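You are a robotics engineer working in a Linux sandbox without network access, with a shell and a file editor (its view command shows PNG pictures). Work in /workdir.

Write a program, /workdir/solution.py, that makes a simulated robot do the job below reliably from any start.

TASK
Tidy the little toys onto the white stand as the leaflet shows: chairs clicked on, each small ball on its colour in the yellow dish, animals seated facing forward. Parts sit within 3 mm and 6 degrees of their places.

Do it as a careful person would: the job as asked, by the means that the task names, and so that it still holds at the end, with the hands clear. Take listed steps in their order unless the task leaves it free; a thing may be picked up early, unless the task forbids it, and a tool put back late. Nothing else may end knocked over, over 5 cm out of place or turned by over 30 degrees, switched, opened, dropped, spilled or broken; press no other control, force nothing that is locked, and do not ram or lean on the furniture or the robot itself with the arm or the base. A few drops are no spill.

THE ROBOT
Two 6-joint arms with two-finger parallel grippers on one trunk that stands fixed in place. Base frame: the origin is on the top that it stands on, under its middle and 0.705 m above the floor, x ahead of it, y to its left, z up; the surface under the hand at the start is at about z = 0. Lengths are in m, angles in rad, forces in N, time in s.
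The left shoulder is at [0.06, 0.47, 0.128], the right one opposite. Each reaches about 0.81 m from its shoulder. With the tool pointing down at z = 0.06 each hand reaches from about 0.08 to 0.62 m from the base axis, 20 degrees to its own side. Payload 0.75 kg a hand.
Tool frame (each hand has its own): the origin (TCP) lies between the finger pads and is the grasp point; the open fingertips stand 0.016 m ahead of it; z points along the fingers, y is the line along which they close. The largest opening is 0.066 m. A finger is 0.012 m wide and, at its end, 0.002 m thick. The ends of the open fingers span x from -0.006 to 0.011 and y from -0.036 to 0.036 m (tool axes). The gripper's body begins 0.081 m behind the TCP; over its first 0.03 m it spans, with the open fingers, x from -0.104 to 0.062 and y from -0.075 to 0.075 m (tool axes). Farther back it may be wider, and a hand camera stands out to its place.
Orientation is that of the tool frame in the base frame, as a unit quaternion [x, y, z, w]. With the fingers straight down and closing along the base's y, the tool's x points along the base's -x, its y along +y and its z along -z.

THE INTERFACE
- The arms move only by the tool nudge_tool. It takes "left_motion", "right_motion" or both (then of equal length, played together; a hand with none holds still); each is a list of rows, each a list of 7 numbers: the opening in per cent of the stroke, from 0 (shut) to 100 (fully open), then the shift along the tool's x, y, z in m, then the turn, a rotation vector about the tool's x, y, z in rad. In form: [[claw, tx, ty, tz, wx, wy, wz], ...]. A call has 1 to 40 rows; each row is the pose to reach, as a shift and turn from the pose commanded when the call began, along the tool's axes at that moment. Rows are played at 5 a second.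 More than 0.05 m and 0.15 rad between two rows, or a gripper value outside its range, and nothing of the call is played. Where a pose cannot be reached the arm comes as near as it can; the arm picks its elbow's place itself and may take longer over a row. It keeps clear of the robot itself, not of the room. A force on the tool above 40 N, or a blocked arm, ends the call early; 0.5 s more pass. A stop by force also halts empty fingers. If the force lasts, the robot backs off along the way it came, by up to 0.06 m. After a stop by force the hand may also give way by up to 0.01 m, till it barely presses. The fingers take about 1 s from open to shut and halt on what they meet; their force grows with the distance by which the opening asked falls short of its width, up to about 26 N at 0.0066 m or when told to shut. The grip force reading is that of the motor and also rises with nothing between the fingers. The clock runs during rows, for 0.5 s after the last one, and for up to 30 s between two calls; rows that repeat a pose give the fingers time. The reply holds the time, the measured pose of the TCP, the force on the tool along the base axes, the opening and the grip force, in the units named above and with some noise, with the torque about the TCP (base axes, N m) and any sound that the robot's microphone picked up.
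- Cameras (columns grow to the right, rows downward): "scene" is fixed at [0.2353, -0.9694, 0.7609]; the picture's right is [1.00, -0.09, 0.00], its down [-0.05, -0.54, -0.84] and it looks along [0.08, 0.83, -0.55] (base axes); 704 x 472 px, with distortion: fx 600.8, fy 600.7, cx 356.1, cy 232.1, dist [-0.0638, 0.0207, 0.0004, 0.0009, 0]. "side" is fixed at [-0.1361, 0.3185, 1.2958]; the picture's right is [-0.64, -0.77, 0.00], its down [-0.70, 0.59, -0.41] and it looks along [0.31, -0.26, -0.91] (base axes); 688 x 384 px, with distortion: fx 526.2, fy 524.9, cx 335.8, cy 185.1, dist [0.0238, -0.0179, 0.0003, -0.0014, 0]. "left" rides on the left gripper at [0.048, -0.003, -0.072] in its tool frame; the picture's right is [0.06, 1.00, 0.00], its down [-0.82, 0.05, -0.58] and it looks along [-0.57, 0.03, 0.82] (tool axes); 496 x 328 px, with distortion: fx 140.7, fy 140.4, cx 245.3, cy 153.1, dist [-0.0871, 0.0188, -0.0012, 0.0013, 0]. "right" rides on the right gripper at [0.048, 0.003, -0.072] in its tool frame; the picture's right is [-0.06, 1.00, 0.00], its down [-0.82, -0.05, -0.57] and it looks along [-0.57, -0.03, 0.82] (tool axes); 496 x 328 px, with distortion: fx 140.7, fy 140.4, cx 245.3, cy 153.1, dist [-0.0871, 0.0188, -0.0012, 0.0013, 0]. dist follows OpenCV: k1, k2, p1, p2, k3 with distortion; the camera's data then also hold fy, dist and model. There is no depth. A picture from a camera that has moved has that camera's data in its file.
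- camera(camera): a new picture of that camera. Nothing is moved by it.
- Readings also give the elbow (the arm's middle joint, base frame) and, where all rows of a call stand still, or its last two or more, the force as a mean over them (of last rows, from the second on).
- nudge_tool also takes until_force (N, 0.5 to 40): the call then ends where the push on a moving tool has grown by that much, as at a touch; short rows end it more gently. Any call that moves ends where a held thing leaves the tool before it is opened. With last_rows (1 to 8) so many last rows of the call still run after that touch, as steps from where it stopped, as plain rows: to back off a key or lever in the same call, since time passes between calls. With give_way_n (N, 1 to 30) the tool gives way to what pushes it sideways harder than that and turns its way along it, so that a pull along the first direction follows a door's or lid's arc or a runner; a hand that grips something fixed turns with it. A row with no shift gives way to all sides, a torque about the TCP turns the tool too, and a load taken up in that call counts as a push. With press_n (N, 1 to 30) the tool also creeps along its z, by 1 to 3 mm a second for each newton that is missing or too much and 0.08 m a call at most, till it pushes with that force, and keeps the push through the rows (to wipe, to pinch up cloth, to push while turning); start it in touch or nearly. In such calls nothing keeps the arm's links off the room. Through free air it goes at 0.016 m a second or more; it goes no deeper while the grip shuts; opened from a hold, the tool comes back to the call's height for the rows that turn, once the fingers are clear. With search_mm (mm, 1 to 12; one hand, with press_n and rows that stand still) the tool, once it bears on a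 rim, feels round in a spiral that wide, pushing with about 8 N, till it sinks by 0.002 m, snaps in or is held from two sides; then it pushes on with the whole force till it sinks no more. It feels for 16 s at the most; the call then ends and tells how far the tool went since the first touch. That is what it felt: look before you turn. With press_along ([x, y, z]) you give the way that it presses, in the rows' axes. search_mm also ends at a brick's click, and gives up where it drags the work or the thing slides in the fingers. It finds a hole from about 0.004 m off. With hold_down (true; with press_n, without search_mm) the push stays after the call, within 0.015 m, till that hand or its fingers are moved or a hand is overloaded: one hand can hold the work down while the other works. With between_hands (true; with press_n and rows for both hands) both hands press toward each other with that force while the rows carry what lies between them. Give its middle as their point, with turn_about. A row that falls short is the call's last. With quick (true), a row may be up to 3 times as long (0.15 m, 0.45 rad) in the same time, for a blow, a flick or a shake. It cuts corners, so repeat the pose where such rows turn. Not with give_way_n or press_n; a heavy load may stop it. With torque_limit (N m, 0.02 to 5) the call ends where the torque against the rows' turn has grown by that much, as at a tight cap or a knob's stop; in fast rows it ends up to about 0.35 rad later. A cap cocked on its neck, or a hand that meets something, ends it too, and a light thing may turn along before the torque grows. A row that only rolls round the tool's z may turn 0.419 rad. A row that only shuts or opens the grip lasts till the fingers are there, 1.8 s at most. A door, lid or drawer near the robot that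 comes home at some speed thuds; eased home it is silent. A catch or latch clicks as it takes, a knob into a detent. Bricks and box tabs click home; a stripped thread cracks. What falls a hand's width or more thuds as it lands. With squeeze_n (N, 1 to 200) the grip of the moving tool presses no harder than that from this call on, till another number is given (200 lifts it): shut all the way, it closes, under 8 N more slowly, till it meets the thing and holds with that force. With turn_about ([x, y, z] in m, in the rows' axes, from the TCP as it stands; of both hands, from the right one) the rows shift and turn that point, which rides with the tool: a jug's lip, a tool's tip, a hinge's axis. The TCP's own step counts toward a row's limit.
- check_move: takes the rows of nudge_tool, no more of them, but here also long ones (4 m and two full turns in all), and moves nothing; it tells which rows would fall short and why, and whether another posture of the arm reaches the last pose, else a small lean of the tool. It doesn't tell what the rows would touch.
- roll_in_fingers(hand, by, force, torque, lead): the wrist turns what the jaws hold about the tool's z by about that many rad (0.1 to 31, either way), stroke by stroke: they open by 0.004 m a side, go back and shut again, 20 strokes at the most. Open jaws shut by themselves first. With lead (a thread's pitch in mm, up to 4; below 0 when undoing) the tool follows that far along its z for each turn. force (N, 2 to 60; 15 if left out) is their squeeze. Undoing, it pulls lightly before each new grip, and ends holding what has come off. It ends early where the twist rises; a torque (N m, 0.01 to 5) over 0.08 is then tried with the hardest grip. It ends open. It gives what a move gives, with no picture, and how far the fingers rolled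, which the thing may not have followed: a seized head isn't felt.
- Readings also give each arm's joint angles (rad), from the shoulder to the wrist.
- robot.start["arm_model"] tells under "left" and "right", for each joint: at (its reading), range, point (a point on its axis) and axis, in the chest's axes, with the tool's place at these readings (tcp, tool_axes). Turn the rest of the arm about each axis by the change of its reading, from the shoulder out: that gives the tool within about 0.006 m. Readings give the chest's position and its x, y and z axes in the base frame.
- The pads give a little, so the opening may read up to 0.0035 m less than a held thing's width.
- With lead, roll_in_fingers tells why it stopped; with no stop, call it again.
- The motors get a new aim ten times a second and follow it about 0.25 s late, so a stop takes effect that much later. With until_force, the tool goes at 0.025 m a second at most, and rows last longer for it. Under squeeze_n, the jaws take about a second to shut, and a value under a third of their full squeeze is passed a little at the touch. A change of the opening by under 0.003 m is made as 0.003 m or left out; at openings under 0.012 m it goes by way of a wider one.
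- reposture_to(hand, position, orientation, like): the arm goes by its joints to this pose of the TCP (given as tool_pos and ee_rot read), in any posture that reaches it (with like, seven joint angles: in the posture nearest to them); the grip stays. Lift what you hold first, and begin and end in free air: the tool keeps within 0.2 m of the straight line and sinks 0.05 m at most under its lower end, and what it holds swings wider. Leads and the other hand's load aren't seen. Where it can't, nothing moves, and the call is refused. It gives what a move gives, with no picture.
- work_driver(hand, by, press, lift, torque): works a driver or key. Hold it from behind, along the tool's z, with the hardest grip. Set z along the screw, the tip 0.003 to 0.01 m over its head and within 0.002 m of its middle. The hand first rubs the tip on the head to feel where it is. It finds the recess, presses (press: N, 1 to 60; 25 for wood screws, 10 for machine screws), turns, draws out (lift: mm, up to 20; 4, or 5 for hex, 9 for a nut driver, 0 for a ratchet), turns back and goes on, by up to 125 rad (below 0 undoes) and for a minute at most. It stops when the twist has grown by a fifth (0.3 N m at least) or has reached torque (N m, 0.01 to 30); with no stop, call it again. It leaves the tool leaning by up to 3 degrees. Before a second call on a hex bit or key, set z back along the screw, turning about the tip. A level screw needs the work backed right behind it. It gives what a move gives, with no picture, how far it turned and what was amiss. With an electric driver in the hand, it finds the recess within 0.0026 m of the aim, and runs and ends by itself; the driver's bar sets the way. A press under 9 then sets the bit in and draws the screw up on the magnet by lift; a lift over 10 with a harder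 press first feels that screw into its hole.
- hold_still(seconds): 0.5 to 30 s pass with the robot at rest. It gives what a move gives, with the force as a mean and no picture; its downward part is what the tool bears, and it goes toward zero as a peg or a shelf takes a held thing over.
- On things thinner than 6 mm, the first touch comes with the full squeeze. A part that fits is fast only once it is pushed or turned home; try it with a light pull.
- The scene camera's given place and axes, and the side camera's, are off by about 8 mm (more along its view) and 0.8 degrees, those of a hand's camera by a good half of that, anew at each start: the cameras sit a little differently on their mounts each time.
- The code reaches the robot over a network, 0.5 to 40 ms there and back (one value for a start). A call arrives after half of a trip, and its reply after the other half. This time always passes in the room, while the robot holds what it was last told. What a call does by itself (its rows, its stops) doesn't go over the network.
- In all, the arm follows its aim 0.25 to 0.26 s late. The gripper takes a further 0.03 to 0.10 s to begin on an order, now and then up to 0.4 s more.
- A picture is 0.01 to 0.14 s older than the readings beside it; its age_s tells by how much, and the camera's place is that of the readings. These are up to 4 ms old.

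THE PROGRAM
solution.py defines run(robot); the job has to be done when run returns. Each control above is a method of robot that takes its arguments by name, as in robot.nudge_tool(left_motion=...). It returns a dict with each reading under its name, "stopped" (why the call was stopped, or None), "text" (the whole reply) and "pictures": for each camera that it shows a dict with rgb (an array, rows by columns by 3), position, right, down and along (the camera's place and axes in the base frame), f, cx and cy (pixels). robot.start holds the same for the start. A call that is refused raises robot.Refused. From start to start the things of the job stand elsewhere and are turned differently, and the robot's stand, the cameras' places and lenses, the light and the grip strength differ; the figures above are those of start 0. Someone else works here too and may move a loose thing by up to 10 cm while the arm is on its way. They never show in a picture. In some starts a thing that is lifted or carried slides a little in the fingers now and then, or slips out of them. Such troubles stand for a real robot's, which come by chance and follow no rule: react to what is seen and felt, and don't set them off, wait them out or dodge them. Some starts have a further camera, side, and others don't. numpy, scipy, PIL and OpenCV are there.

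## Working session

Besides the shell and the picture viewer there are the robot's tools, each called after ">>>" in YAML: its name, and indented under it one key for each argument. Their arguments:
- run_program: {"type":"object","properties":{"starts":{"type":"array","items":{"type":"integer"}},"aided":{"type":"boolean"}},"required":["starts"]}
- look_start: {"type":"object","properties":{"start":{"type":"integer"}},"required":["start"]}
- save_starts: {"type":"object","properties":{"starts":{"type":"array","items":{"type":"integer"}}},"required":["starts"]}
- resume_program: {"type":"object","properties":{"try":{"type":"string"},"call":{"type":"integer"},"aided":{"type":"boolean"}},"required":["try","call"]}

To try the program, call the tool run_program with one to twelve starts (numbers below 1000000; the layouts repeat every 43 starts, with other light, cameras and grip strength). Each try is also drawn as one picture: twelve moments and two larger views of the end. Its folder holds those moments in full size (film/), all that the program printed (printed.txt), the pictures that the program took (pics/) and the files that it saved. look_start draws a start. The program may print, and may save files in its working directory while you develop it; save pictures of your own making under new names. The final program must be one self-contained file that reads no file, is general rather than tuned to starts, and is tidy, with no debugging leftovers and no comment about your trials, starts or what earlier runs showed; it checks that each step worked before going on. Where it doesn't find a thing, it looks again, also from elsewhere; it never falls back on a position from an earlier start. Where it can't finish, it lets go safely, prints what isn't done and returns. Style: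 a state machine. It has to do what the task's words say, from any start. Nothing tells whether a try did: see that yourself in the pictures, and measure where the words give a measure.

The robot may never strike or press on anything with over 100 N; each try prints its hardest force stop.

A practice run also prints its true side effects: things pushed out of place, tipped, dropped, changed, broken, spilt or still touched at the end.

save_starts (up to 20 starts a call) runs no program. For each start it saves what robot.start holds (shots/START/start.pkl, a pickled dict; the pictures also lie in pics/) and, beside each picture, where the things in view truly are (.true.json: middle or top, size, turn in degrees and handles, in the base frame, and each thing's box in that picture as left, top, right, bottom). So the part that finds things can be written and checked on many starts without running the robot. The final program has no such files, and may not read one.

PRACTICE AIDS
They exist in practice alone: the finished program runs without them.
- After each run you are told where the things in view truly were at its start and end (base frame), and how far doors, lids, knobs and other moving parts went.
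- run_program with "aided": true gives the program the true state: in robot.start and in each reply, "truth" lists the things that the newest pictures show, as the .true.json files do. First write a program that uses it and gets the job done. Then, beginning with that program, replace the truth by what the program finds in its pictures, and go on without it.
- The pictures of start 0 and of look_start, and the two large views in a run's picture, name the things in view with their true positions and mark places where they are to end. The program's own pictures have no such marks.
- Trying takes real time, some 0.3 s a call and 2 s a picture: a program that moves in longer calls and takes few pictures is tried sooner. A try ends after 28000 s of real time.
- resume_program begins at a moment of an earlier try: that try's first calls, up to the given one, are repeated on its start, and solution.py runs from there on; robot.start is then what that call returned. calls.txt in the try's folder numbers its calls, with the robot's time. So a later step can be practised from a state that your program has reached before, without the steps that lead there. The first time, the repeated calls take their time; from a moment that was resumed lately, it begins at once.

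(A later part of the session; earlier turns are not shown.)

```bash
cd /workdir && ls && wc -l src/*.py && cat build.py && cat src/d_zsearch.py
```

```text
a1.py
a2.py
a3.py
build.py
dev
leaf.py
m_animal.py
m_arm.py
m_chair.py
m_dish.py
m_fing.py
m_fing2.py
m_leaf.py
m_stand.py
mont.py
pics
runs
shots
solution.py
src
src_old
src_v14
src_v19
src_v20
src_v23
start0
t.py
tab.py
up.py
v
  102 src/a_geometry.py
  154 src/b_shape.py
  126 src/c_models.py
  222 src/d_vision.py
  147 src/d_zsearch.py
  182 src/e_arm.py
   92 src/f_hand.py
   72 src/g_terrain.py
  106 src/h_parts.py
  459 src/j_job.py
 1662 total
import glob,sys,re
s=''.join(open(f).read() for f in sorted(glob.glob('/workdir/src/*.py')))
if 'dev' in sys.argv:
    st=re.findall(r'    def (\w+)\(self\):',s[s.index('# -------- states'):])
    s+='\n\n_STATES=%r\n_DROP=%s\n'%(st,sys.argv[2] if len(sys.argv)>2 else '{}')+open('/workdir/dev/wrap.py').read()
open('/workdir/solution.py','w').write(s);compile(s,'solution.py','exec');print(len(s.splitlines()),'lines')


# ---------------------------------------------------------------- finding things

SHOULDER = (0.06, 0.47)


class Grid:
    """Cells over the table top, with those that the robot stands on and those that it can work at."""

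    def __init__(self, pitch):
        self.pitch, self.corner = pitch, np.array([-0.12, -0.64])
        self.shape = (int(0.84 / pitch), int(1.28 / pitch))
        self.xy = np.stack(np.indices(self.shape), -1) * pitch + self.corner
        ahead, aside = self.xy[..., 0], abs(self.xy[..., 1])
        from_shoulder = np.hypot(ahead - SHOULDER[0], aside - SHOULDER[1])
        self.robot = (np.hypot(ahead, aside) < 45 * MM) | (from_shoulder < 75 * MM)
        self.workable = (from_shoulder > 0.11) & (from_shoulder < 0.74) & (ahead > 0) & (aside < 0.58) & ~self.robot

    def points(self, height):
        return np.dstack([self.xy, np.full(self.shape, height)]).reshape(-1, 3)

    def cells(self, points):
        index = np.clip(np.rint((points[..., :2] - self.corner) / self.pitch), 0, np.subtract(self.shape, 1))
        return tuple(np.moveaxis(index.astype(int), -1, 0))

    def disc(self, radius):
        return cv2.getStructuringElement(cv2.MORPH_ELLIPSE, (2 * round(radius / self.pitch) + 1,) * 2)


COARSE, FINE = Grid(5 * MM), Grid(2.5 * MM)
ANY_HEIGHT = np.arange(18, 100, 12) * MM


def patches_of(thing, views, others, count, heights):
    """Where, at one of the heights, the views agree on a patch of the thing's colour and size; the likeliest first."""
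    points, seen, hits = np.array([COARSE.points(height) for height in heights]), 0, 0
    for view in views:
        pixels, far = view.project(points), norm(points - view.frame[:3, 3], axis=-1)
        open_to_sight = view.inside(pixels) * (view.depths(others, thing.colour)[view.nearest(pixels)] > far - thing.width)
        weight = open_to_sight * (1 - view.chance_of(BLACK, pixels)) / far ** 2
        seen, hits = seen + weight, hits + weight * view.chance_of(thing.colour, pixels)
    inner, outer = COARSE.disc(thing.width), COARSE.disc(2 * thing.width)
    shares = [cv2.morphologyEx(share, cv2.MORPH_CLOSE, COARSE.disc(thing.width / 3))
              for share in (hits / (seen + 10)).reshape(-1, *COARSE.shape)]
    scores = np.array([cv2.filter2D(share, -1, inner / inner.sum()) - 0.6 * cv2.filter2D(share, -1, outer / outer.sum())
                       for share in shares])
    score = scores.max(0) * COARSE.workable
    peaks = np.flatnonzero((score == cv2.dilate(score, inner)) & (score > 0.12))
    peaks = peaks[np.argsort(-score.ravel()[peaks])][:count]
    return points[scores.argmax(0).ravel()[peaks], peaks]


class Surroundings:
    """The pixels around a place in several views, to tell how well a thing's colours agree with them."""

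    def __init__(self, thing, views, centre, radius, others):
        self.thing, self.samples = thing, []
        across = np.stack(np.meshgrid(*[np.linspace(-radius, radius, 44)] * 2), -1)
        telling = np.setdiff1d(thing.shape.colours, [COLOUR["wood"], BLACK, ANY])
        for view in views:
            sight = unit(centre - view.frame[:3, 3])
            first = unit(np.cross(sight, view.frame[:3, 1]))
            pixels = view.project(centre + across @ [first, np.cross(sight, first)])
            taken = (norm(across, axis=-1) <= radius) & view.inside(pixels) & (pixels[..., 1] < 0.65 * view.size[1])
            pixels = pixels[taken]
            depth, _, colour, _ = view.trace(pixels, others)
            chance = view.chance[view.nearest(pixels)]
            stray = (chance[:, telling] * (colour[:, None] != telling)).sum(1) * (colour != BLACK)
            self.samples.append((view.frame[:3, 3], view.rays(pixels), taken, depth, chance @ KIN, stray))

    def agreement(self, frame):
        """Overlap of the expected and the seen colours, on the thing and just around it, from 0 to 1."""
        shape, common, total = self.thing.shape, 0.0, 10.0
        for eye, rays, taken, other_depth, chance, stray in self.samples:
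            depth, face = shape.cast(apply(inverse(frame), eye), rays @ frame[:3, :3])
            own, colour = depth < other_depth, shape.colours[face // FACES]
            expected = chance[np.arange(len(rays)), colour]
            common += np.where(colour >= BLACK, 1 - chance[:, self.thing.colour] / 2, expected)[own].sum()
            cover = np.zeros(taken.shape, np.uint8)
            cover[taken] = own
            total += own.sum() + stray[cv2.dilate(cover, COARSE.disc(10 * MM))[taken] > own].sum()
        return common / total


def best_fit(thing, views, others, start, prior, reaches=(6, 4, 2.5, 2), faith=0.0):
    """The thing fitted near the start, at its likeliest turn about its own axis; faith favours the start's turn."""
    centre, fits = apply(start, thing.patch), []
    around = Surroundings(thing, views, centre, thing.reach + 5 * MM, others)
    views = [view.reduced(norm(view.frame[:3, 3] - centre) / view.focal[0] / thing.grain) for view in views]

    def add(frame, reaches):
        fit = Fit(views, thing.shape, frame, prior + thing.steady, others, reaches)
        fit.score = around.agreement(fit.frame) * fit.support
        fit.merit = fit.score * fit.count ** 0.4 * (1 + faith / (1 + (norm(offset(fit.frame, start)[3:]) / (6 * DEG)) ** 2))
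        fits.append(fit)
        return max(fits, key=lambda fit: fit.merit)

    if faith:
        add(start, (2.5, 2, 2))
    best = add(start, reaches)
    for _ in range(3):
        starts = best.frame @ pose(thing.patch, yaw=thing.yaws) @ pose(-thing.patch)
        for frame in starts[np.argsort([-around.agreement(frame) for frame in starts])[:3]]:
            if not any(is_near(frame, fit.frame, np.inf, 5) for fit in fits):
                best = add(frame, reaches)
    return best


def nearest_views(views, place):
    return sorted([view for view in views if view.shows(place)], key=lambda view: norm(view.frame[:3, 3] - place))[:4]


def upright_fits(thing, views, others, prior, reaches=(6, 4, 2.5, 2)):
    """Fits of the thing, standing on the table, wherever the views show a patch like it."""
    return [best_fit(thing, near, others, pose(place - thing.patch), prior, reaches)
            for place in patches_of(thing, views, others, 6, [thing.resting + thing.patch[2]])
            if (near := nearest_views(views, place))]


def tumbled_fit(thing, views, others, place):
    """The thing fitted around the place, whichever way up it lies: the likeliest poses climb by random steps."""
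    around, chance = Surroundings(thing, views, place, thing.reach + 12 * MM, others), np.random.default_rng(0)
    frames, origin, stride = pose(place, yaw=thing.yaws), pose(-thing.patch), deviations(5, 7, 0, 0)
    if thing.turns > 1:
        frames = np.vstack([frames, pose(place, Rotation.from_quat(chance.normal(size=(300, 4))).as_matrix())])
        stride = deviations(5, 7, 14, 14)
    scores = np.array([around.agreement(frame @ origin) for frame in frames])
    for count, size in ((24, 1.0), (16, 0.7), (10, 0.5), (6, 0.3)):
        best = np.argsort(-scores)[:count]
        frames, scores = frames[best], scores[best]
        for _ in range(20):
            trials = moved(frames, chance.normal(size=(len(frames), 6)) * size * stride)
            gains = np.array([around.agreement(frame @ origin) for frame in trials]) - scores
            frames[gains > 0], scores = trials[gains > 0], scores + np.maximum(gains, 0)
    return likeliest([best_fit(thing, views, others, frame @ origin, spread(8, 8, 15, 15)) for frame in frames])


def tumbled_fits(thing, views, others, count):
    """Fits of the thing, lying anyhow and on anything, wherever the views show a patch like it."""
    return [tumbled_fit(thing, near, others, place) for place in patches_of(thing, views, others, count, ANY_HEIGHT)
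            if (near := nearest_views(views, place))]


def likeliest(fits, least=0.0):
    """The fit with the best score, or None if none exceeds the least one."""
    return max([fit for fit in fits if fit.score >= least], key=lambda fit: fit.score, default=None)
```

```bash
cd /workdir && cat src/j_job.py
```

```text
# ---------------------------------------------------------------- the job

JOINT_WEIGHTS = np.array([3, 3, 3, 1.5, 1.5, 0.5])
LANES = {"left": [0.1, 0.33], "right": [-0.15]}
ROUGHLY, RESTING, IN_HAND = spread(20, 15, 6, 10), spread(10, 3, 0.5, 15), spread(4, 4, 5, 8)
SEATED, FIXED = spread(5, 0.4, 0.5, 10), spread(1, 1, 0.2, 0.6)
SURE, LIKELY, HELD = 0.46, 0.35, 0.27  # least scores of a fit: anywhere, where the thing is expected, in the fingers
TRIES, STOPS = 14, 25                  # for each part, and in all


class Job:
    """A state machine: each state is a method that returns the next one."""

    def __init__(self, robot):
        self.robot = robot
        self.hands = [Hand(robot, side) for side in ("left", "right")]
        self.stand, self.parts = Stand(), leaflet_parts()
        self.ground, self.smooth = unexplored_ground(), None
        self.hand = self.part = None  # the hand at work and the part in question
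        self.grip = None              # the tool's pose in that part's frame
        self.source = None            # where the part was picked up
        self.stopover = None          # where it is to be set down, if not on its seat
        self.vouched = False          # whether the other hand has just seen the stand
        self.surveys = self.stops = self.misses = 0

    def run(self):
        state = self.survey
        while state and self.stops < 2 * STOPS:
            try:
                state = state()
            except (Stopped, self.robot.Refused):
                self.stops, state = self.stops + 1, self.recover
        missing = [part.name for part in self.parts if not part.seated]
        print("Not in place: " + ", ".join(missing) if missing else "All toys are in place.")

    # -------- what is where

    def things(self, *without):
        return [(thing.shape, thing.frame) for thing in (self.stand, *self.parts)
                if thing.frame is not None and thing not in without]

    def terrain(self, *without):
        walls = max([0.51, *[abs(frame[1, 3]) + 0.12 for _, frame in self.things()]])
        return Terrain(self.ground, self.things(*without, *[hand.load for hand in self.hands]), walls)

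    def place_stand(self, frame):
        for part in self.parts:
            if part.seated:
                part.frame = frame @ inverse(self.stand.frame) @ part.frame
        self.stand.frame = frame

    def seat(self, part):
        return self.stand.frame @ part.seat

    def target(self, height=0.0):
        """The tool's pose that puts its load at the height over where it is to go."""
        goal = self.seat(self.part) if self.stopover is None else self.stopover
        return shifted(goal @ inverse(self.hand.held), UP * height)

    def is_held(self):
        return self.hand.gap > 0.5 * self.part.gap

    def is_on_peg(self):
        return self.part.peg and is_near(self.hand.tool @ self.hand.held, self.seat(self.part), 7, 15)

    # -------- moving and looking

    def travel(self, goal):
        hand = self.hand
        hand.follow(hand.paced(route(hand, goal, self.terrain(), hand.balls()), 0.03 if hand.load is None else 0.015))

    def lift(self, height):
        hand = self.hand
        goal = hand.tool_at(hand.joints_for(shifted(hand.tool, UP * height), 0.3))
        hand.go(goal, 0.01 if hand.load is None else 0.005)

    def park(self, hand):
        self.hand, rest = hand, pose(hand.chain.shoulder * (1, 0.85, 0) + (0.17, 0, 0.25), DOWN)
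        if not is_near(hand.tool, rest, 60, 180):
            self.travel(rest)

    def use(self, hand):
        for other in self.hands:
            if other is not hand:
                self.park(other)
        self.hand = hand

    def look_at(self, point, ranges, leans, earlier=None):
        """A view of the point: one unlike the earlier ones, or without those one with the hand square."""
        hand = self.hand
        frames = hand.viewpoints(point, ranges, leans)
        joints = hand.joints_for(frames)
        if earlier is None:
            cost = norm(turn_of(frames[:, :3, :3] @ DOWN), axis=1)
        else:
            unlike = [norm((joints - view.joints) * JOINT_WEIGHTS, axis=1) for view in earlier]
            cost = 0.3 * norm((joints - hand.joints) * JOINT_WEIGHTS, axis=1) - np.min(unlike or [0], 0)
        free = (hand.chain.room(joints) > 0.08) & (self.terrain().clearance(frames, hand.balls()) > 22 * MM)
        if free.any():
            self.travel(frames[free][cost[free].argmin()])
        return hand.look()

    def look_around(self, point, ranges=(0.22, 0.26)):
        """Three views of the point, by the nearest free hand."""
        free = [hand for hand in self.hands if hand.load is None]
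        self.use(min(free, key=lambda hand: norm(hand.chain.shoulder - point)))
        views = []
        for _ in range(3):
            views.append(self.look_at(point, ranges, (0, 18, 35), views))
        return views

    def sweep(self, hand):
        """Views of the table along lanes that run away from the robot."""
        self.use(hand)
        return [self.look_at(np.array([x, y, 0.02]), [0.29], (0, 10, 20, 30))
                for number, y in enumerate(LANES[hand.side]) for x in (0.44, 0.29, 0.14)[::(-1) ** number]]

    def sight(self, calibration, view):
        """Calibrates with the stand, if the view shows it."""
        reaches, fit = (12, 8, 5, 3, 2), None
        view.hand.placed(view)
        if calibration.sightings[view.hand]:
            fit = Fit([view], self.stand.shape, calibration.stand, ROUGHLY, (), reaches)
        if fit is None or fit.support < 0.7:
            fit = likeliest(upright_fits(self.stand, [view], [], ROUGHLY, reaches))
        if fit and fit.support > 0.7 and fit.count > 120:
            calibration.add(view, fit)
            calibration.solve()

    def leads(self, part):
        """Places to look for the part: where it was last, then wherever a sweep shows its colour."""
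        if part.frame is not None:
            yield apply(part.frame, part.patch) * (1, 1, 0) + 25 * MM * UP
        views = [view for hand in self.hands for view in self.sweep(hand)]
        for fit in self.ranked(part, tumbled_fits(part, views, self.things(), 8))[:3]:
            yield apply(fit.frame, part.patch)

    def ranked(self, part, fits):
        """The likeliest fits first; those that are tilted, or where something unknown stood, count for less."""
        for fit in fits:
            fit.score -= 0.1 * self.is_cluttered(apply(fit.frame, part.patch)) + 0.04 * (tilt_of(fit.frame) > 3 * DEG)
        return sorted(fits, key=lambda fit: -fit.score)

    def is_cluttered(self, place):
        """Whether something unknown stood at the place when the table was surveyed."""
        return self.ground[FINE.cells(place)] > 20 * MM

    def sees_load(self, view, least=HELD):
        """Measures the part between the fingers anew, if the view shows it there."""
        hand, part = self.hand, self.part
        expected = view.tool @ hand.held
        fit = best_fit(part, [view], self.things(part), expected, IN_HAND, (10, 6, 4, 2.5, 2), 0.4)
        seen = fit.score > least and is_near(fit.frame, expected, 25, 360)
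        if seen:
            hand.held, part.frame = inverse(view.tool) @ fit.frame, fit.frame
        return seen

    def clings(self, view):
        """Whether the part has come up with the open hand."""
        left_behind = best_fit(self.part, [view], self.things(self.part), self.part.frame, RESTING, faith=0.3)
        return left_behind.score < SURE and self.sees_load(view, max(left_behind.score + 0.1, LIKELY))

    def sees_stand(self, views):
        """Measures the stand anew, if it is still where it was."""
        chairs = [part for part in self.parts if isinstance(part, Chair)]
        fixed = chairs if all(chair.seated for chair in chairs) else []
        fit = Fit(views, Stand(fixed).shape, self.stand.frame, FIXED, self.things(self.stand, *fixed), (5, 4, 2.5, 2))
        if fit.support > 0.55:
            self.place_stand(fit.frame)
        return fit.support > 0.55

    def locate_stand(self, views):
        """Whether the views show the stand, with all that is on it, where it was or anywhere else."""
        if self.sees_stand(views):
            return True
        seated = [part for part in self.parts if part.seated]
        fit = likeliest(upright_fits(Stand(seated), views, self.things(self.stand, *seated), RESTING), LIKELY)
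        if fit:
            self.place_stand(fit.frame)
        return bool(fit) and self.sees_stand(views)

    def sits_right(self, part, views, leeway=0.0):
        """Whether the views show the part on its seat, within its play and the leeway (mm); they also tell its pose."""
        fit = best_fit(part, views, self.things(part), self.seat(part), SEATED, faith=0.3)
        if fit.score > LIKELY:
            part.frame = fit.frame
        return fit.score > LIKELY and is_near(fit.frame, self.seat(part), part.play + leeway + 0.07 * part.tries, 4 + leeway)

    # -------- planning

    def costs(self, terrain, frames):
        """The awkwardness of each grip, for each hand, on the part at these poses."""
        tools = frames[..., None, :, :] @ self.part.grips
        return np.array([awkwardness(hand, tools, terrain, self.part) for hand in self.hands])

    def stopovers(self, terrain):
        """Upright poses on smooth, free table, as near to both arms as may be."""
        part = self.part
        room = cv2.distanceTransform((self.smooth & FINE.workable & (terrain.heights < 6 * MM)).astype(np.uint8), cv2.DIST_L2, 5) * FINE.pitch
        far = np.max([norm(FINE.xy - hand.chain.shoulder[:2], axis=-1) for hand in self.hands], 0)
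        cost = far - terrain.layers[5].clip(0, 0.09) + 9 * np.maximum(part.width + 8 * MM - room, 0)
        spots = []
        for _ in range(3):
            spots.append(FINE.xy[np.unravel_index(cost.argmin(), FINE.shape)])
            cost[norm(FINE.xy - spots[-1], axis=-1) < 50 * MM] += 1
        return np.array([pose((*spot, part.resting - 3 * MM), yaw=yaw) for spot in spots for yaw in part.yaws[::2]])

    # -------- states

    def survey(self):
        """Calibrates both arms on the stand, and finds the parts and whatever else stands about."""
        self.surveys += 1
        if self.surveys > 4:
            return self.finish
        calibration, views = Calibration(self.hands), []
        for hand in self.hands:
            along, around = self.sweep(hand), []
            for view in along:
                if calibration.stand is None or view.shows(calibration.stand[:3, 3]):
                    self.sight(calibration, view)
            while calibration.stand is not None and len(around) < 5:
                around.append(self.look_at(apply(calibration.stand, STAND_TOP * MM * UP), (0.26, 0.3), (0, 18, 35), around))
                self.sight(calibration, around[-1])
            views += along + around
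        if not calibration.is_sound():
            return self.survey
        views = [view.hand.placed(view) for view in views]
        self.stand.frame = calibration.stand
        for part in sorted(self.parts, key=lambda part: -part.width):
            fit = likeliest(upright_fits(part, views, self.things(), RESTING), LIKELY + 0.05)
            part.frame = fit and fit.frame
        self.ground, self.smooth = explored_ground(views, self.things())
        return self.choose

    def choose(self):
        """Turns to a part that the survey has missed, or else to the first one of the leaflet that isn't seated."""
        missed = [part for part in self.parts if part.frame is None and not part.tries]
        due = [part for part in self.parts if not part.seated and part.tries < TRIES and (not part.base or part.base.seated)]
        if self.stops >= STOPS or not missed + due:
            return self.review
        self.part = (missed + due)[0]
        self.part.tries += 1
        return self.find if self.part.frame is None else self.plan

    def find(self):
        """Looks for a part that isn't where it was thought to be, however it lies now."""
        part = self.part
        for place in self.leads(part):
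            views, part.frame = self.look_around(place), None
            if part.base and self.sees_stand(views) and self.sits_right(part, views, 0.3):
                part.seated = True
                return self.choose
            part.frame = None
            fits = upright_fits(part, views, self.things(), RESTING) + tumbled_fits(part, views, self.things(), 2)
            if fit := likeliest(self.ranked(part, fits), LIKELY + 0.05):
                part.frame = fit.frame
                if self.is_cluttered(apply(fit.frame, part.patch)):
                    self.ground[norm(FINE.xy - apply(fit.frame, part.patch)[:2], axis=-1) < part.reach] = 5 * MM
                return self.choose
        part.tries += 4
        return self.choose

    def find_stand(self):
        """Looks for the stand with the free hand, while the other one keeps its load."""
        carrier, self.misses = self.hand, self.misses + 1
        self.lift(40 * MM)
        self.vouched = self.locate_stand(self.look_around(self.stand.frame[:3, 3], (0.3, 0.34)))
        self.use(carrier)
        return self.carry

    def plan(self):
        """Chooses the hand and the grip, and a stopover on the table if one grip won't do."""
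        part, terrain = self.part, self.terrain(self.part)
        loose = (lambda cost: cost.min(-1, keepdims=True)) if isinstance(part, Ball) else (lambda cost: cost)
        taking, putting = self.costs(terrain, part.frame) + part.grip_costs, loose(self.costs(terrain, self.seat(part)))
        cost, self.stopover = taking + putting, None
        if cost.min() > 2.3:
            stopovers = self.stopovers(terrain)
            between = loose(self.costs(terrain, stopovers))
            onward = (between + putting[:, None]).min((0, 2))
            both = taking[:, None] + between + onward[:, None]
            if both.min() < cost.min():
                choice = both.min((0, 2)).argmin()
                cost, self.stopover = both[:, choice], stopovers[choice]
        if not np.isfinite(cost.min()):
            part.tries += 3
            return self.find
        hand, grip = np.unravel_index(cost.argmin(), cost.shape)
        self.grip = part.grips[grip]
        self.use(self.hands[hand])
        return self.approach

    def approach(self):
        """Lowers the open hand around the part, which it watches on the way."""
        hand, part = self.hand, self.part
        hand.opening, planned = part.opening, part.frame
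        self.travel(shifted(planned @ self.grip, UP * part.rise))
        for share in (0.6, 0.0, None):
            fit = best_fit(part, [hand.look()], self.things(part), part.frame, RESTING, faith=0.15)
            if fit.score > LIKELY:
                part.frame = fit.frame
            if fit.score <= LIKELY or not is_near(fit.frame, planned, 10, 12):
                self.lift(part.rise)
                return self.choose if fit.score > SURE else self.find
            if share is not None:
                hand.go(shifted(part.frame @ self.grip, UP * share * part.rise), 0.008)
        hand.settle(shifted(part.frame @ self.grip, -UP * part.sink), pose(PAD), 1.2 * MM, 3)
        return self.grasp

    def grasp(self):
        """Closes the fingers and lifts, unless the part is a chair that is on its peg already."""
        hand, part = self.hand, self.part
        hand.load, hand.held, hand.heard = part, inverse(hand.tool) @ part.frame, ""
        hand.held[1, 3] -= apply(hand.held, part.pinch)[1]
        self.source, self.misses = part.frame, 0
        hand.grip(0)
        if abs(hand.gap - part.gap) > 9 * MM:
            return self.let_go
        if not (isinstance(part, Chair) and self.is_on_peg()):
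            self.lift(part.rise)
        return self.carry

    def carry(self):
        """Makes sure of the hold, and brings the part over where it is to go."""
        hand, part = self.hand, self.part
        if not self.is_held():
            return self.let_go
        if isinstance(part, Chair) and self.is_on_peg():
            self.stopover = None
            return self.press if self.misses < 3 else self.release
        seen, terrain = self.sees_load(hand.look()), self.terrain()
        if isinstance(part, Ball):
            grip = part.grips[self.costs(terrain, self.target() @ hand.held)[self.hands.index(hand)].argmin()]
            hand.held = pose(hand.held[:3, 3], grip[:3, :3].T)
        fit_to_go = np.isfinite(awkwardness(hand, self.target(), terrain, part, 0))
        if not fit_to_go or (self.stopover is None and (not seen or self.misses > 3 or self.stops > STOPS)):
            spots = self.stopovers(terrain)
            cost = awkwardness(hand, spots @ inverse(hand.held), terrain, part)
            self.stopover = spots[cost.argmin()] if np.isfinite(cost.min()) else self.source
        self.travel(self.target(part.rise))
        return self.lower

    def lower(self):
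        """Lines the part up with its place in ever smaller steps, watching both."""
        hand, part = self.hand, self.part
        if self.stopover is not None:
            self.sees_load(hand.look())
            hand.go(self.target(10 * MM), 0.008)
            hand.push(self.target(-3 * MM))
            return self.release
        heights = part.peg + np.array([5.5, 2.5, 2.5, 2.5] if part.peg else [8, 4, 1.3, 1.3, 1.3]) * MM
        vouched, self.vouched = self.vouched, False
        for height in heights:
            view, planned = hand.look(), self.target()
            if not self.is_held():
                return self.let_go
            if not self.sees_load(view) or not is_near(self.target(), planned, 20, 15):
                return self.retry
            if not self.sees_stand([view]) and not vouched:
                return self.find_stand
            if self.target(height)[2, 3] < hand.tool[2, 3] - 5 * MM:
                hand.go(self.target(height), 0.008)
            if hand.settle(self.target(height), hand.held, 0.6 * MM, 4) and height == heights[-1]:
                break
        return self.engage if part.peg else self.release

    def engage(self):
        """Starts the part onto its peg, by feel if it comes down on the peg's rim."""
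        hand, part = self.hand, self.part
        hand.push(self.target(part.peg - 6 * MM))
        if (hand.tool - self.target(part.peg))[2, 3] > -3 * MM:
            hand.feel()
            view = hand.look()
            if not self.sees_load(view):
                return self.retry
            self.sees_stand([view])
        return self.press

    def press(self):
        """Pushes the part down its peg; a chair ever harder, till it is heard to snap on."""
        hand, part = self.hand, self.part
        hand.push(self.target(-4 * MM))
        if not self.is_on_peg():
            return self.retry
        if isinstance(part, Chair):
            for depth in np.arange(9, 55, 5) * MM:
                if "snap" in hand.heard or hand.force[2] > 30:
                    break
                hand.push(self.target(-depth))
            part.seated = "snap" in hand.heard or is_near(hand.tool, self.target(), 3, 6)
        return self.release

    def retry(self):
        """Rises to line the part up anew."""
        self.misses += 1
        self.lift(15 * MM)
        return self.carry

    def release(self):
        """Opens the fingers, rises and checks how the part sits."""
        hand, part = self.hand, self.part
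        hand.grip(0, 2)
        part.frame, hand.load = hand.tool @ hand.held, None
        hand.grip(part.opening)
        self.lift(part.rise)
        view = hand.look()
        if not part.seated and part.tries < TRIES and self.clings(view):
            hand.load, part.tries, self.stopover, self.misses = part, part.tries + 1, None, 0
            hand.grip(0)
            return self.carry
        if self.stopover is None:
            self.sees_stand([view])
            right = self.sits_right(part, [view])
            part.seated = part.seated if isinstance(part, Chair) else right
        return self.choose

    def let_go(self):
        """Gives up a hold that has failed."""
        hand, part = self.hand, self.part
        part.frame, hand.load = hand.tool @ hand.held, None
        hand.grip(part.opening)
        self.lift(50 * MM)
        return self.find

    def recover(self):
        """Goes on after a move was stopped."""
        if self.smooth is None:
            self.lift(30 * MM)
            return self.survey
        if self.hand.load and self.hand.load.seated:
            return self.release
        for hand in self.hands:
            if hand.load:
                self.use(hand)
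                self.misses += 1
                return self.carry
        self.lift(40 * MM)
        return self.choose

    def review(self):
        """Looks over the parts that lie loose on their seats."""
        views = self.look_around(apply(self.stand.frame, np.array([0, 20, 55]) * MM), (0.25, 0.28))
        self.locate_stand(views)
        loose = [part for part in self.parts if part.seated and not part.peg]
        amiss = [part for part in loose if not self.sits_right(part, views, 0.6)]
        for part in amiss:
            part.seated = False
        return self.choose if amiss else self.finish

    def finish(self):
        """Takes the hands away."""
        for hand in self.hands:
            self.park(hand)


def run(robot):
    Job(robot).run()
```

```bash
cd /workdir && cat src/a_geometry.py src/b_shape.py src/c_models.py
```

```text
import contextlib
import copy

import cv2
import numpy as np
from scipy.optimize import least_squares
from scipy.spatial import ConvexHull
from scipy.spatial.transform import Rotation

MM = 1e-3
DEG = np.pi / 180
AHEAD, ASIDE, UP = np.eye(3)
norm = np.linalg.norm


# ---------------------------------------------------------------- geometry
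# Poses are 4 x 4 matrices, and steps are a shift and a rotation vector. Both may come in stacks.

def turn(vector):
    """Rotation matrix of a rotation vector."""
    vector = np.array(vector, float)
    return Rotation.from_rotvec(vector.reshape(-1, 3)).as_matrix().reshape(vector.shape + (3,))


def turn_of(matrix):
    """Rotation vector of a rotation matrix or pose."""
    return Rotation.from_matrix(matrix[..., :3, :3].reshape(-1, 3, 3)).as_rotvec().reshape(matrix.shape[:-2] + (3,))


def about(axis, angles):
    """Rotation matrices about the x (0), y (1) or z (2) axis."""
    angles = np.asarray(angles, float)
    result = np.zeros(angles.shape + (3, 3))
    first, second = (axis + 1) % 3, (axis + 2) % 3
    result[..., axis, axis] = 1
    result[..., first, first] = result[..., second, second] = np.cos(angles)
    result[..., second, first], result[..., first, second] = np.sin(angles), -np.sin(angles)
    return result


def pose(position=(0, 0, 0), rotation=None, yaw=0.0):
    rotation = about(2, yaw) if rotation is None else rotation
    result = np.zeros(np.broadcast_shapes(np.shape(position)[:-1], rotation.shape[:-2]) + (4, 4))
    result[..., :3, :3], result[..., :3, 3], result[..., 3, 3] = rotation, position, 1
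    return result


def inverse(frame):
    back = np.swapaxes(frame[..., :3, :3], -1, -2)
    return pose(-(back @ frame[..., :3, 3:])[..., 0], back)


def apply(frame, points):
    shift = frame[..., :3, 3] if np.ndim(points) == 1 else frame[..., None, :3, 3]
    return np.asarray(points) @ np.swapaxes(frame[..., :3, :3], -1, -2) + shift


def moved(frame, step):
    """The frame shifted by step[:3] and turned about its own origin by step[3:]."""
    return pose(frame[..., :3, 3] + step[..., :3], turn(step[..., 3:]) @ frame[..., :3, :3])


def shifted(frame, shift):
    return pose(frame[..., :3, 3] + shift, frame[..., :3, :3])


def offset(frame, reference):
    """The step that moves the reference onto the frame."""
    twist = turn_of(frame[..., :3, :3] @ np.swapaxes(reference[..., :3, :3], -1, -2))
    return np.concatenate([(frame - reference)[..., :3, 3], twist], -1)


def is_near(frame, reference, shift, angle):
    """Whether two poses agree within the shift (mm) and the angle (degrees)."""
    step = offset(frame, reference)
    return norm(step[:3]) < shift * MM and norm(step[3:]) < angle * DEG


def yaw_of(frame):
    return np.arctan2(frame[1, 0] - frame[0, 1], frame[0, 0] + frame[1, 1])


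def tilt_of(frame):
    return np.arccos(np.clip(frame[..., 2, 2], -1, 1))


def wrap(angle):
    return (angle + np.pi) % (2 * np.pi) - np.pi


def unit(vectors):
    return vectors / (norm(vectors, axis=-1, keepdims=True) + 1e-12)


def deviations(shift, height, tilt, yaw):
    """A step's standard deviations, from mm and degrees."""
    return np.array([shift * MM, shift * MM, height * MM, tilt * DEG, tilt * DEG, yaw * DEG])


def spread(shift, height, tilt, yaw):
    """Information matrix of a pose from its standard deviations (mm and degrees)."""
    return np.diag(deviations(shift, height, tilt, yaw) ** -2.0)


# ---------------------------------------------------------------- solid models

# Each colour is a stroke in the chromaticity plane: both ends and the width.
COLOURS = {
    "white": (0.0, -0.005, 0.015, 0.03, 0.02),
    "wood": (0.04, 0.115, 0.07, 0.17, 0.022),
    "brown": (0.135, 0.19, 0.25, 0.34, 0.026),
    "yellow": (0.07, 0.27, 0.12, 0.47, 0.032),
    "red": (0.38, 0.21, 0.68, 0.39, 0.04),
    "pink": (0.2, 0.045, 0.37, 0.12, 0.032),
    "blue": (-0.09, -0.18, -0.26, -0.48, 0.045),
    "green": (-0.25, 0.12, -0.55, 0.26, 0.055),
}
COLOUR = {name: index for index, name in enumerate([*COLOURS, "black", "any"])}
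BLACK, ANY = COLOUR["black"], COLOUR["any"]
FACES = 64
KIN = np.eye(len(COLOUR))  # how far a seen colour passes for a true one: in warm light, shade or sheen
for seen_as, truly in (("wood", "white"), ("black", "white"), ("pink", "red"), ("brown", "red"), ("brown", "yellow")):
    KIN[COLOUR[seen_as], COLOUR[truly]] = 0.4


def arc(radius, z, at=(0, 0), half=180.0, count=120):
    """Points on a level circle, up to `half` degrees to both sides of the y axis."""
    angle = np.linspace(-half, half, count) * DEG
    return np.c_[at[0] + radius * np.sin(angle), at[1] + radius * np.cos(angle), np.full(count, z)]


class Shape:
    """A union of coloured convex solids, with the edges that a picture can show. Built in mm."""

    def __init__(self):
        self.solids, self.colours, self.corners = [], [], []
        self.curves, self.rims, self.ovals, self.drums = [], [], [], []

    def _add(self, colour, corners, centre=None, matrix=None, planes=()):
        planes = np.array(planes, float).reshape(-1, 4) * [1, 1, 1, MM]
        self.solids.append((centre, matrix, planes))
        self.colours.append(COLOUR[colour])
        self.corners.append(np.array(corners) * MM)

    def oval(self, colour, centre, radii, rotation=(0, 0, 0), weight=1.0):
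        axes = Rotation.from_euler("xyz", rotation, degrees=True).as_matrix() * radii
        sphere = np.vstack([arc(np.cos(lat), np.sin(lat), count=9)[:-1] for lat in np.linspace(-1.3, 1.3, 5)])
        centre, matrix = np.array(centre) * MM, np.linalg.inv(axes * MM)
        self._add(colour, sphere @ axes.T + centre / MM, centre, matrix)
        if weight:
            self.ovals.append((centre, matrix, axes * MM, weight))

    def drum(self, colour, radius, low, high, at=(0, 0), planes=(), sides=True, half=180.0):
        """An upright cylinder, cut by further planes (normal and distance)."""
        corners = np.vstack([arc(radius, z, at, half, 17) for z in (low, high)])
        self._add(colour, corners, np.array([*at, 0.0]) * MM, np.diag([1, 1, 0]) / (radius * MM),
                  [(0, 0, 1, high), (0, 0, -1, -low), *planes])
        if sides:
            self.drums.append(np.array([*at, radius, low, high]) * MM)

    def hull(self, colour, corners):
        planes = ConvexHull(corners).equations * [1, 1, 1, -1]
        self._add(colour, corners, planes=planes[np.unique(planes.round(3), axis=0, return_index=True)[1]])

    def edge(self, points, weight=1.0):
        points = np.array(points, float) * MM
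        self.curves.append((points, unit(np.gradient(points, axis=0)), np.full(len(points), weight), points))

    def rim(self, points, outward, upward, at=(0, 0)):
        """A round edge, bevelled by the given radius; its signs tell which way its two faces look."""
        self.edge(points)
        self.rims.append((self.curves.pop(), outward * MM * unit((points - (*at, 0)) * [1, 1, 0]), upward * MM * UP))

    def line(self, start, end, count=20, weight=1.0):
        self.edge(np.linspace(start, end, count), weight)

    def done(self):
        self.points = np.vstack(self.corners)
        self.middle = (self.points.min(0) + self.points.max(0)) / 2
        self.radius = norm(self.points - self.middle, axis=1).max() + 2 * MM
        self.colours = np.array(self.colours)
        return self

    def cast(self, eye, rays):
        """Distance to, and number of, the first face that each ray meets."""
        depth, face = np.full(len(rays), np.inf), np.full(len(rays), -1)
        to_middle = self.middle - eye
        close = np.flatnonzero(to_middle @ to_middle - np.maximum(rays @ to_middle, 0) ** 2 < self.radius ** 2)
        rays, nearest, found = rays[close], depth[close], face[close]
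        for index, (centre, matrix, planes) in enumerate(self.solids if len(close) else ()):
            enter, leave, side = np.zeros(len(rays)), np.full(len(rays), np.inf), 0
            if matrix is not None:
                origin, along = matrix @ (eye - centre), rays @ matrix.T
                a, b = np.einsum("ij,ij->i", along, along) + 1e-12, along @ origin
                square = b * b - a * (origin @ origin - 1)
                root = np.sqrt(np.maximum(square, 0))
                enter, leave = (-b - root) / a, np.where(square > 0, (-b + root) / a, -np.inf)
            if len(planes):
                slope = planes[:, :3] @ rays.T + 1e-12
                cross = (planes[:, 3] - planes[:, :3] @ eye)[:, None] / slope
                fronts = np.where(slope < 0, cross, -np.inf)
                front = fronts.max(0)
                side = np.where(front > enter, fronts.argmax(0) + 1, 0)
                enter, leave = np.maximum(enter, front), np.minimum(leave, np.where(slope > 0, cross, np.inf).min(0))
            hit = (enter < leave) & (enter > 0) & (enter < nearest)
            nearest, found = np.where(hit, enter, nearest), np.where(hit, index * FACES + side, found)
        depth[close], face[close] = nearest, found
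        return depth, face

    def contour(self, eye):
        """All edges and outlines as seen from the eye: points, tangents, weights, and points without bevels."""
        curves = list(self.curves)
        for (points, tangents, weights, _), outward, upward in self.rims:
            across = unit(np.cross(tangents, points - eye))
            first, second = (across * outward).sum(1), across @ upward
            inset = (first * second > 0) * (first + second - np.sign(first) * np.hypot(first, second))
            curves.append((points - inset[:, None] * across, tangents, np.where(first * second > 0, 1, 0.3), points))
        angle = np.linspace(0, 2 * np.pi, 90, endpoint=False)[:, None]
        for centre, matrix, axes, weight in self.ovals:
            sight = matrix @ (eye - centre)
            far = max(norm(sight), 1.001)
            across = unit(np.cross(sight, (0.31, 0.53, 0.79)))
            other = np.cross(sight / far, across)
            ring = np.sqrt(1 - far ** -2) * (np.cos(angle) * across + np.sin(angle) * other) + sight / far ** 2
            ring, tangent = ring @ axes.T + centre, np.cos(angle) * other - np.sin(angle) * across
            curves.append((ring, unit(tangent @ axes.T), np.full(len(ring), weight), ring))
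        for x, y, radius, low, high in self.drums:
            bearing = np.arctan2(eye[1] - y, eye[0] - x)
            wide = np.arccos(min(1.0, radius / (np.hypot(eye[0] - x, eye[1] - y) + 1e-9)))
            for angle in (bearing - wide, bearing + wide):
                side = np.linspace(low, high, 16)[:, None] * UP + (x + radius * np.cos(angle), y + radius * np.sin(angle), 0)
                curves.append((side, np.tile(UP, (16, 1)), np.ones(16), side))
        return [np.concatenate(column) for column in zip(*curves)]


class Assembly:
    """Shapes at their places on the first of them, taken as one shape."""

    def __init__(self, base, pieces):
        self.middle, self.radius, self.pieces = base.middle, base.radius, [(base, np.zeros(3)), *pieces]
        self.colours = np.concatenate([shape.colours for shape, _ in self.pieces])

    def cast(self, eye, rays):
        depth, face, first = np.inf, -1, 0
        for shape, at in self.pieces:
            far, own = shape.cast(eye - at, rays)
            depth, face = np.minimum(depth, far), np.where(far < depth, first + own, face)
            first += FACES * len(shape.colours)
        return depth, face

    def contour(self, eye):
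        curves = []
        for shape, at in self.pieces:
            points, tangents, weights, plain = shape.contour(eye - at)
            curves.append((points + at, tangents, weights, plain + at))
        return [np.concatenate(column) for column in zip(*curves)]


# ---------------------------------------------------------------- the toys and the hand
# Each toy's origin lies in the middle of its underside, and its y axis points to its back.

STAND_TOP, SEAT_TOP, CUP_RING, BALL_RADIUS, BALL_SEAT = 27.4, 22.0, 37.0, 22.6, 28.4
CHAIR_PEGS = {"red": (-42.0, 66.0), "blue": (42.0, 66.0)}
DISH_PEG = (0.0, -38.0)
CUPS = {colour: (CUP_RING * np.sin(angle * DEG), CUP_RING * np.cos(angle * DEG))
        for colour, angle in (("blue", 120), ("pink", -120), ("green", 0))}
SQUARE = np.array([(-1, -1), (1, -1), (1, 1), (-1, 1)])


def block(corners, low, high):
    return [(*corner, z) for corner in corners for z in (low, high)]


def stand_shape():
    shape, corners = Shape(), SQUARE * (80, 105)
    shape.hull("white", block(corners, 0, 25.9))
    for a, b in zip(corners, np.roll(corners, 1, 0)):
        for z, weight in ((25.9, 1.0), (0.3, 0.3)):
            shape.line((*(a + 0.03 * (b - a)), z), (*(b + 0.03 * (a - b)), z), 110, weight)
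    for colour, at, radius in (*[(colour, at, 21.7) for colour, at in CHAIR_PEGS.items()], ("yellow", DISH_PEG, 29.7)):
        shape.drum(colour, radius, STAND_TOP - 1, STAND_TOP, at, sides=False)
        shape.edge(arc(radius, STAND_TOP, at))
    for at in CHAIR_PEGS.values():
        corners = 6 * SQUARE + at
        shape.hull("wood", block(corners, STAND_TOP, 38.1))
        for a, b in zip(corners, np.roll(corners, 1, 0)):
            shape.line((*a, STAND_TOP + 1), (*a, 37), 8, 0.5)
            for z, weight in ((38.1, 0.5), (STAND_TOP, 0.3)):
                shape.line((*(a + 0.15 * (b - a)), z), (*(b + 0.15 * (a - b)), z), 10, weight)
    shape.drum("wood", 10, STAND_TOP, 42.7, DISH_PEG, [(0, -1, 0, 6 - DISH_PEG[1])])
    shape.edge(arc(10, 42.7, DISH_PEG, 125, 40), 0.5)
    shape.line((-7, DISH_PEG[1] - 6, 42.7), (7, DISH_PEG[1] - 6, 42.7), 10, 0.5)
    return shape.done()


def chair_shape(colour):
    shape, outer, inner, top, half = Shape(), 27.8, 23.8, 45.9, 68.8
    shape.drum(colour, outer, 0, SEAT_TOP)
    cuts = np.linspace(-half, half, 11) * DEG
    for a, b in zip(cuts, cuts[1:]):
        planes = [(-np.sin((a + b) / 2), -np.cos((a + b) / 2), 0, 0.07 - inner),
                  (-np.cos(a - 0.002), np.sin(a - 0.002), 0, 0), (np.cos(b + 0.002), -np.sin(b + 0.002), 0, 0)]
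        shape.drum(colour, outer, SEAT_TOP, top, planes=planes, sides=a == cuts[0], half=half)
    shape.rim(arc(outer, 0, count=170), 1.5, -1.5)
    shape.rim(arc(outer, SEAT_TOP, half=178 - half) * [1, -1, 1], 1.6, 1.6)
    shape.rim(arc(outer, top, half=half - 2, count=80), 0.55, 0.55)
    shape.rim(arc(inner, top, half=half - 2, count=70), -0.55, 0.55)
    for end in arc(1, 0, half=half, count=2):
        for radius in (inner, outer):
            shape.line(end * radius + UP * (SEAT_TOP + 1), end * radius + UP * (top - 2))
        shape.line(end * (inner + 1) + UP * top, end * (outer - 1) + UP * top, 3)
    return shape.done()


def dish_shape():
    shape, floor, cup, hub = Shape(), 4.4, 8.8, 16.0
    shape.drum("yellow", 56, 0, floor, sides=False)
    scallops = 65.6 + 2.26 * abs(np.sin(np.linspace(0, 16 * np.pi, 321)))
    rim = arc(1, 0, count=321) * scallops[:, None] + UP * 23.2
    shape.edge(rim)
    for first in range(0, 320, 20):
        ends = unit(rim[[first, first + 20]] * [1, 1, 0])
        shape.hull("yellow", np.vstack([rim[first:first + 21:5], 56 * ends, 53 * ends + UP * floor]))
    for colour, at in CUPS.items():
        shape.drum(colour, 15.85, floor, cup, at, sides=False)
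        for z in (floor, cup):
            shape.edge(arc(15.85, z, at, count=100))
    shape.drum("yellow", 13.2, floor, hub)
    shape.edge(arc(13.2, hub, count=70), 0.6)
    shape.drum("any", 10, hub - 1, hub + 0.05, planes=[(0, -1, 0, 6)], sides=False)
    shape.edge(arc(10, hub, half=122, count=50), 0.6)
    shape.line((-7, -6, hub), (7, -6, hub), 12, 0.6)
    return shape.done()


def ball_shape(colour):
    """A ball's origin is its centre."""
    shape = Shape()
    shape.oval(colour, (0, 0, 0), [BALL_RADIUS] * 3)
    return shape.done()


def animal_shape(fur, features):
    """Ovals by colour, centre, radii and turn; those off the middle come in pairs."""
    shape = Shape()
    for colour, centre, radii, (pitch, roll, yaw) in [
            (fur, (0, 5, 18.1), (19.1, 16.5, 23.3), (0, 0, 0)),
            (fur, (0, 3.2, 53.3), (18.4, 16.3, 16), (0, 0, 0)),
            (fur, (16.3, -2.7, 26.1), (5.6, 7.6, 11.1), (-16.6, 3.8, 6.2)),
            (fur, (11.5, -10.5, 7), (7.6, 11.5, 6.9), (1.7, 1.5, 13.8)),
            ("black", (8.1, -12.3, 57.9), (1.6, 1.8, 1.6), (0, 0, 0)), *features]:
        for side in (1, -1) if centre[0] else (1,):
            shape.oval(colour, np.multiply(centre, (side, 1, 1)), radii, (pitch, side * roll, side * yaw))
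    return shape.done()


BEAR = [("brown", (13.9, 3.5, 67.8), (6.1, 3.7, 6), (0, 0, 0)),
        ("any", (0, -12, 49.2), (7.9, 4.8, 5.6), (0, 0, 0)),
        ("black", (0, -16.6, 51.4), (2.1, 1.8, 1.3), (0, 0, 0)),
        ("any", (0, -8, 20.6), (10.5, 3.6, 14.8), (0, 0, 0))]
RABBIT = [("white", (8.6, 4.4, 79.7), (5.3, 3.5, 15.5), (0, 8.1, 0)),
          ("white", (0, -12.9, 50.1), (7.6, 3.6, 3.1), (0, 0, 0)),
          ("pink", (0, -16.9, 51.3), (2.2, 1.8, 1.4), (0, 0, 0)),
          ("pink", (8.4, 2.1, 77.9), (3.3, 1.5, 11.1), (3.7, 7.4, 0))]


def finger_shape(gap):
    """Both fingers in the tool's frame."""
    shape = Shape()
    for side in (-1, 1):
        def place(points):
            return (np.array(points, float) + (0, gap / MM / 2, 0)) * (1, side, 1)

        tip = place([(8.6, 0, 16.5), (8.6, 1.5, 16.5), (-1.4, 0, 16.5), (-1.4, 1.5, 16.5)])
        root = place([(24, 4, -44), (19.6, 26.25, -39), (-27.6, 7.4, -56), (-27.6, 24, -56), (15, 9, -60), (15, 24, -60)])
        shape.hull("black", np.vstack([tip, root]))
        knuckle = [(22, 4, -40), (28, 5, -47), (28, 8, -55), (21, 9, -60), (20, 10, -80), (-24, 10, -80), (-24, 10, -58)]
        shape.hull("black", place(knuckle + [(x, 25, z) for x, _, z in knuckle]))
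        for a, b in zip(tip[:3], root):
            shape.line(a + 0.03 * (b - a), a + 0.85 * (b - a), 70)
        shape.line(tip[0] + 0.15 * (tip[2] - tip[0]), tip[0] + 0.85 * (tip[2] - tip[0]), 8, 3)
    return shape.done()
```

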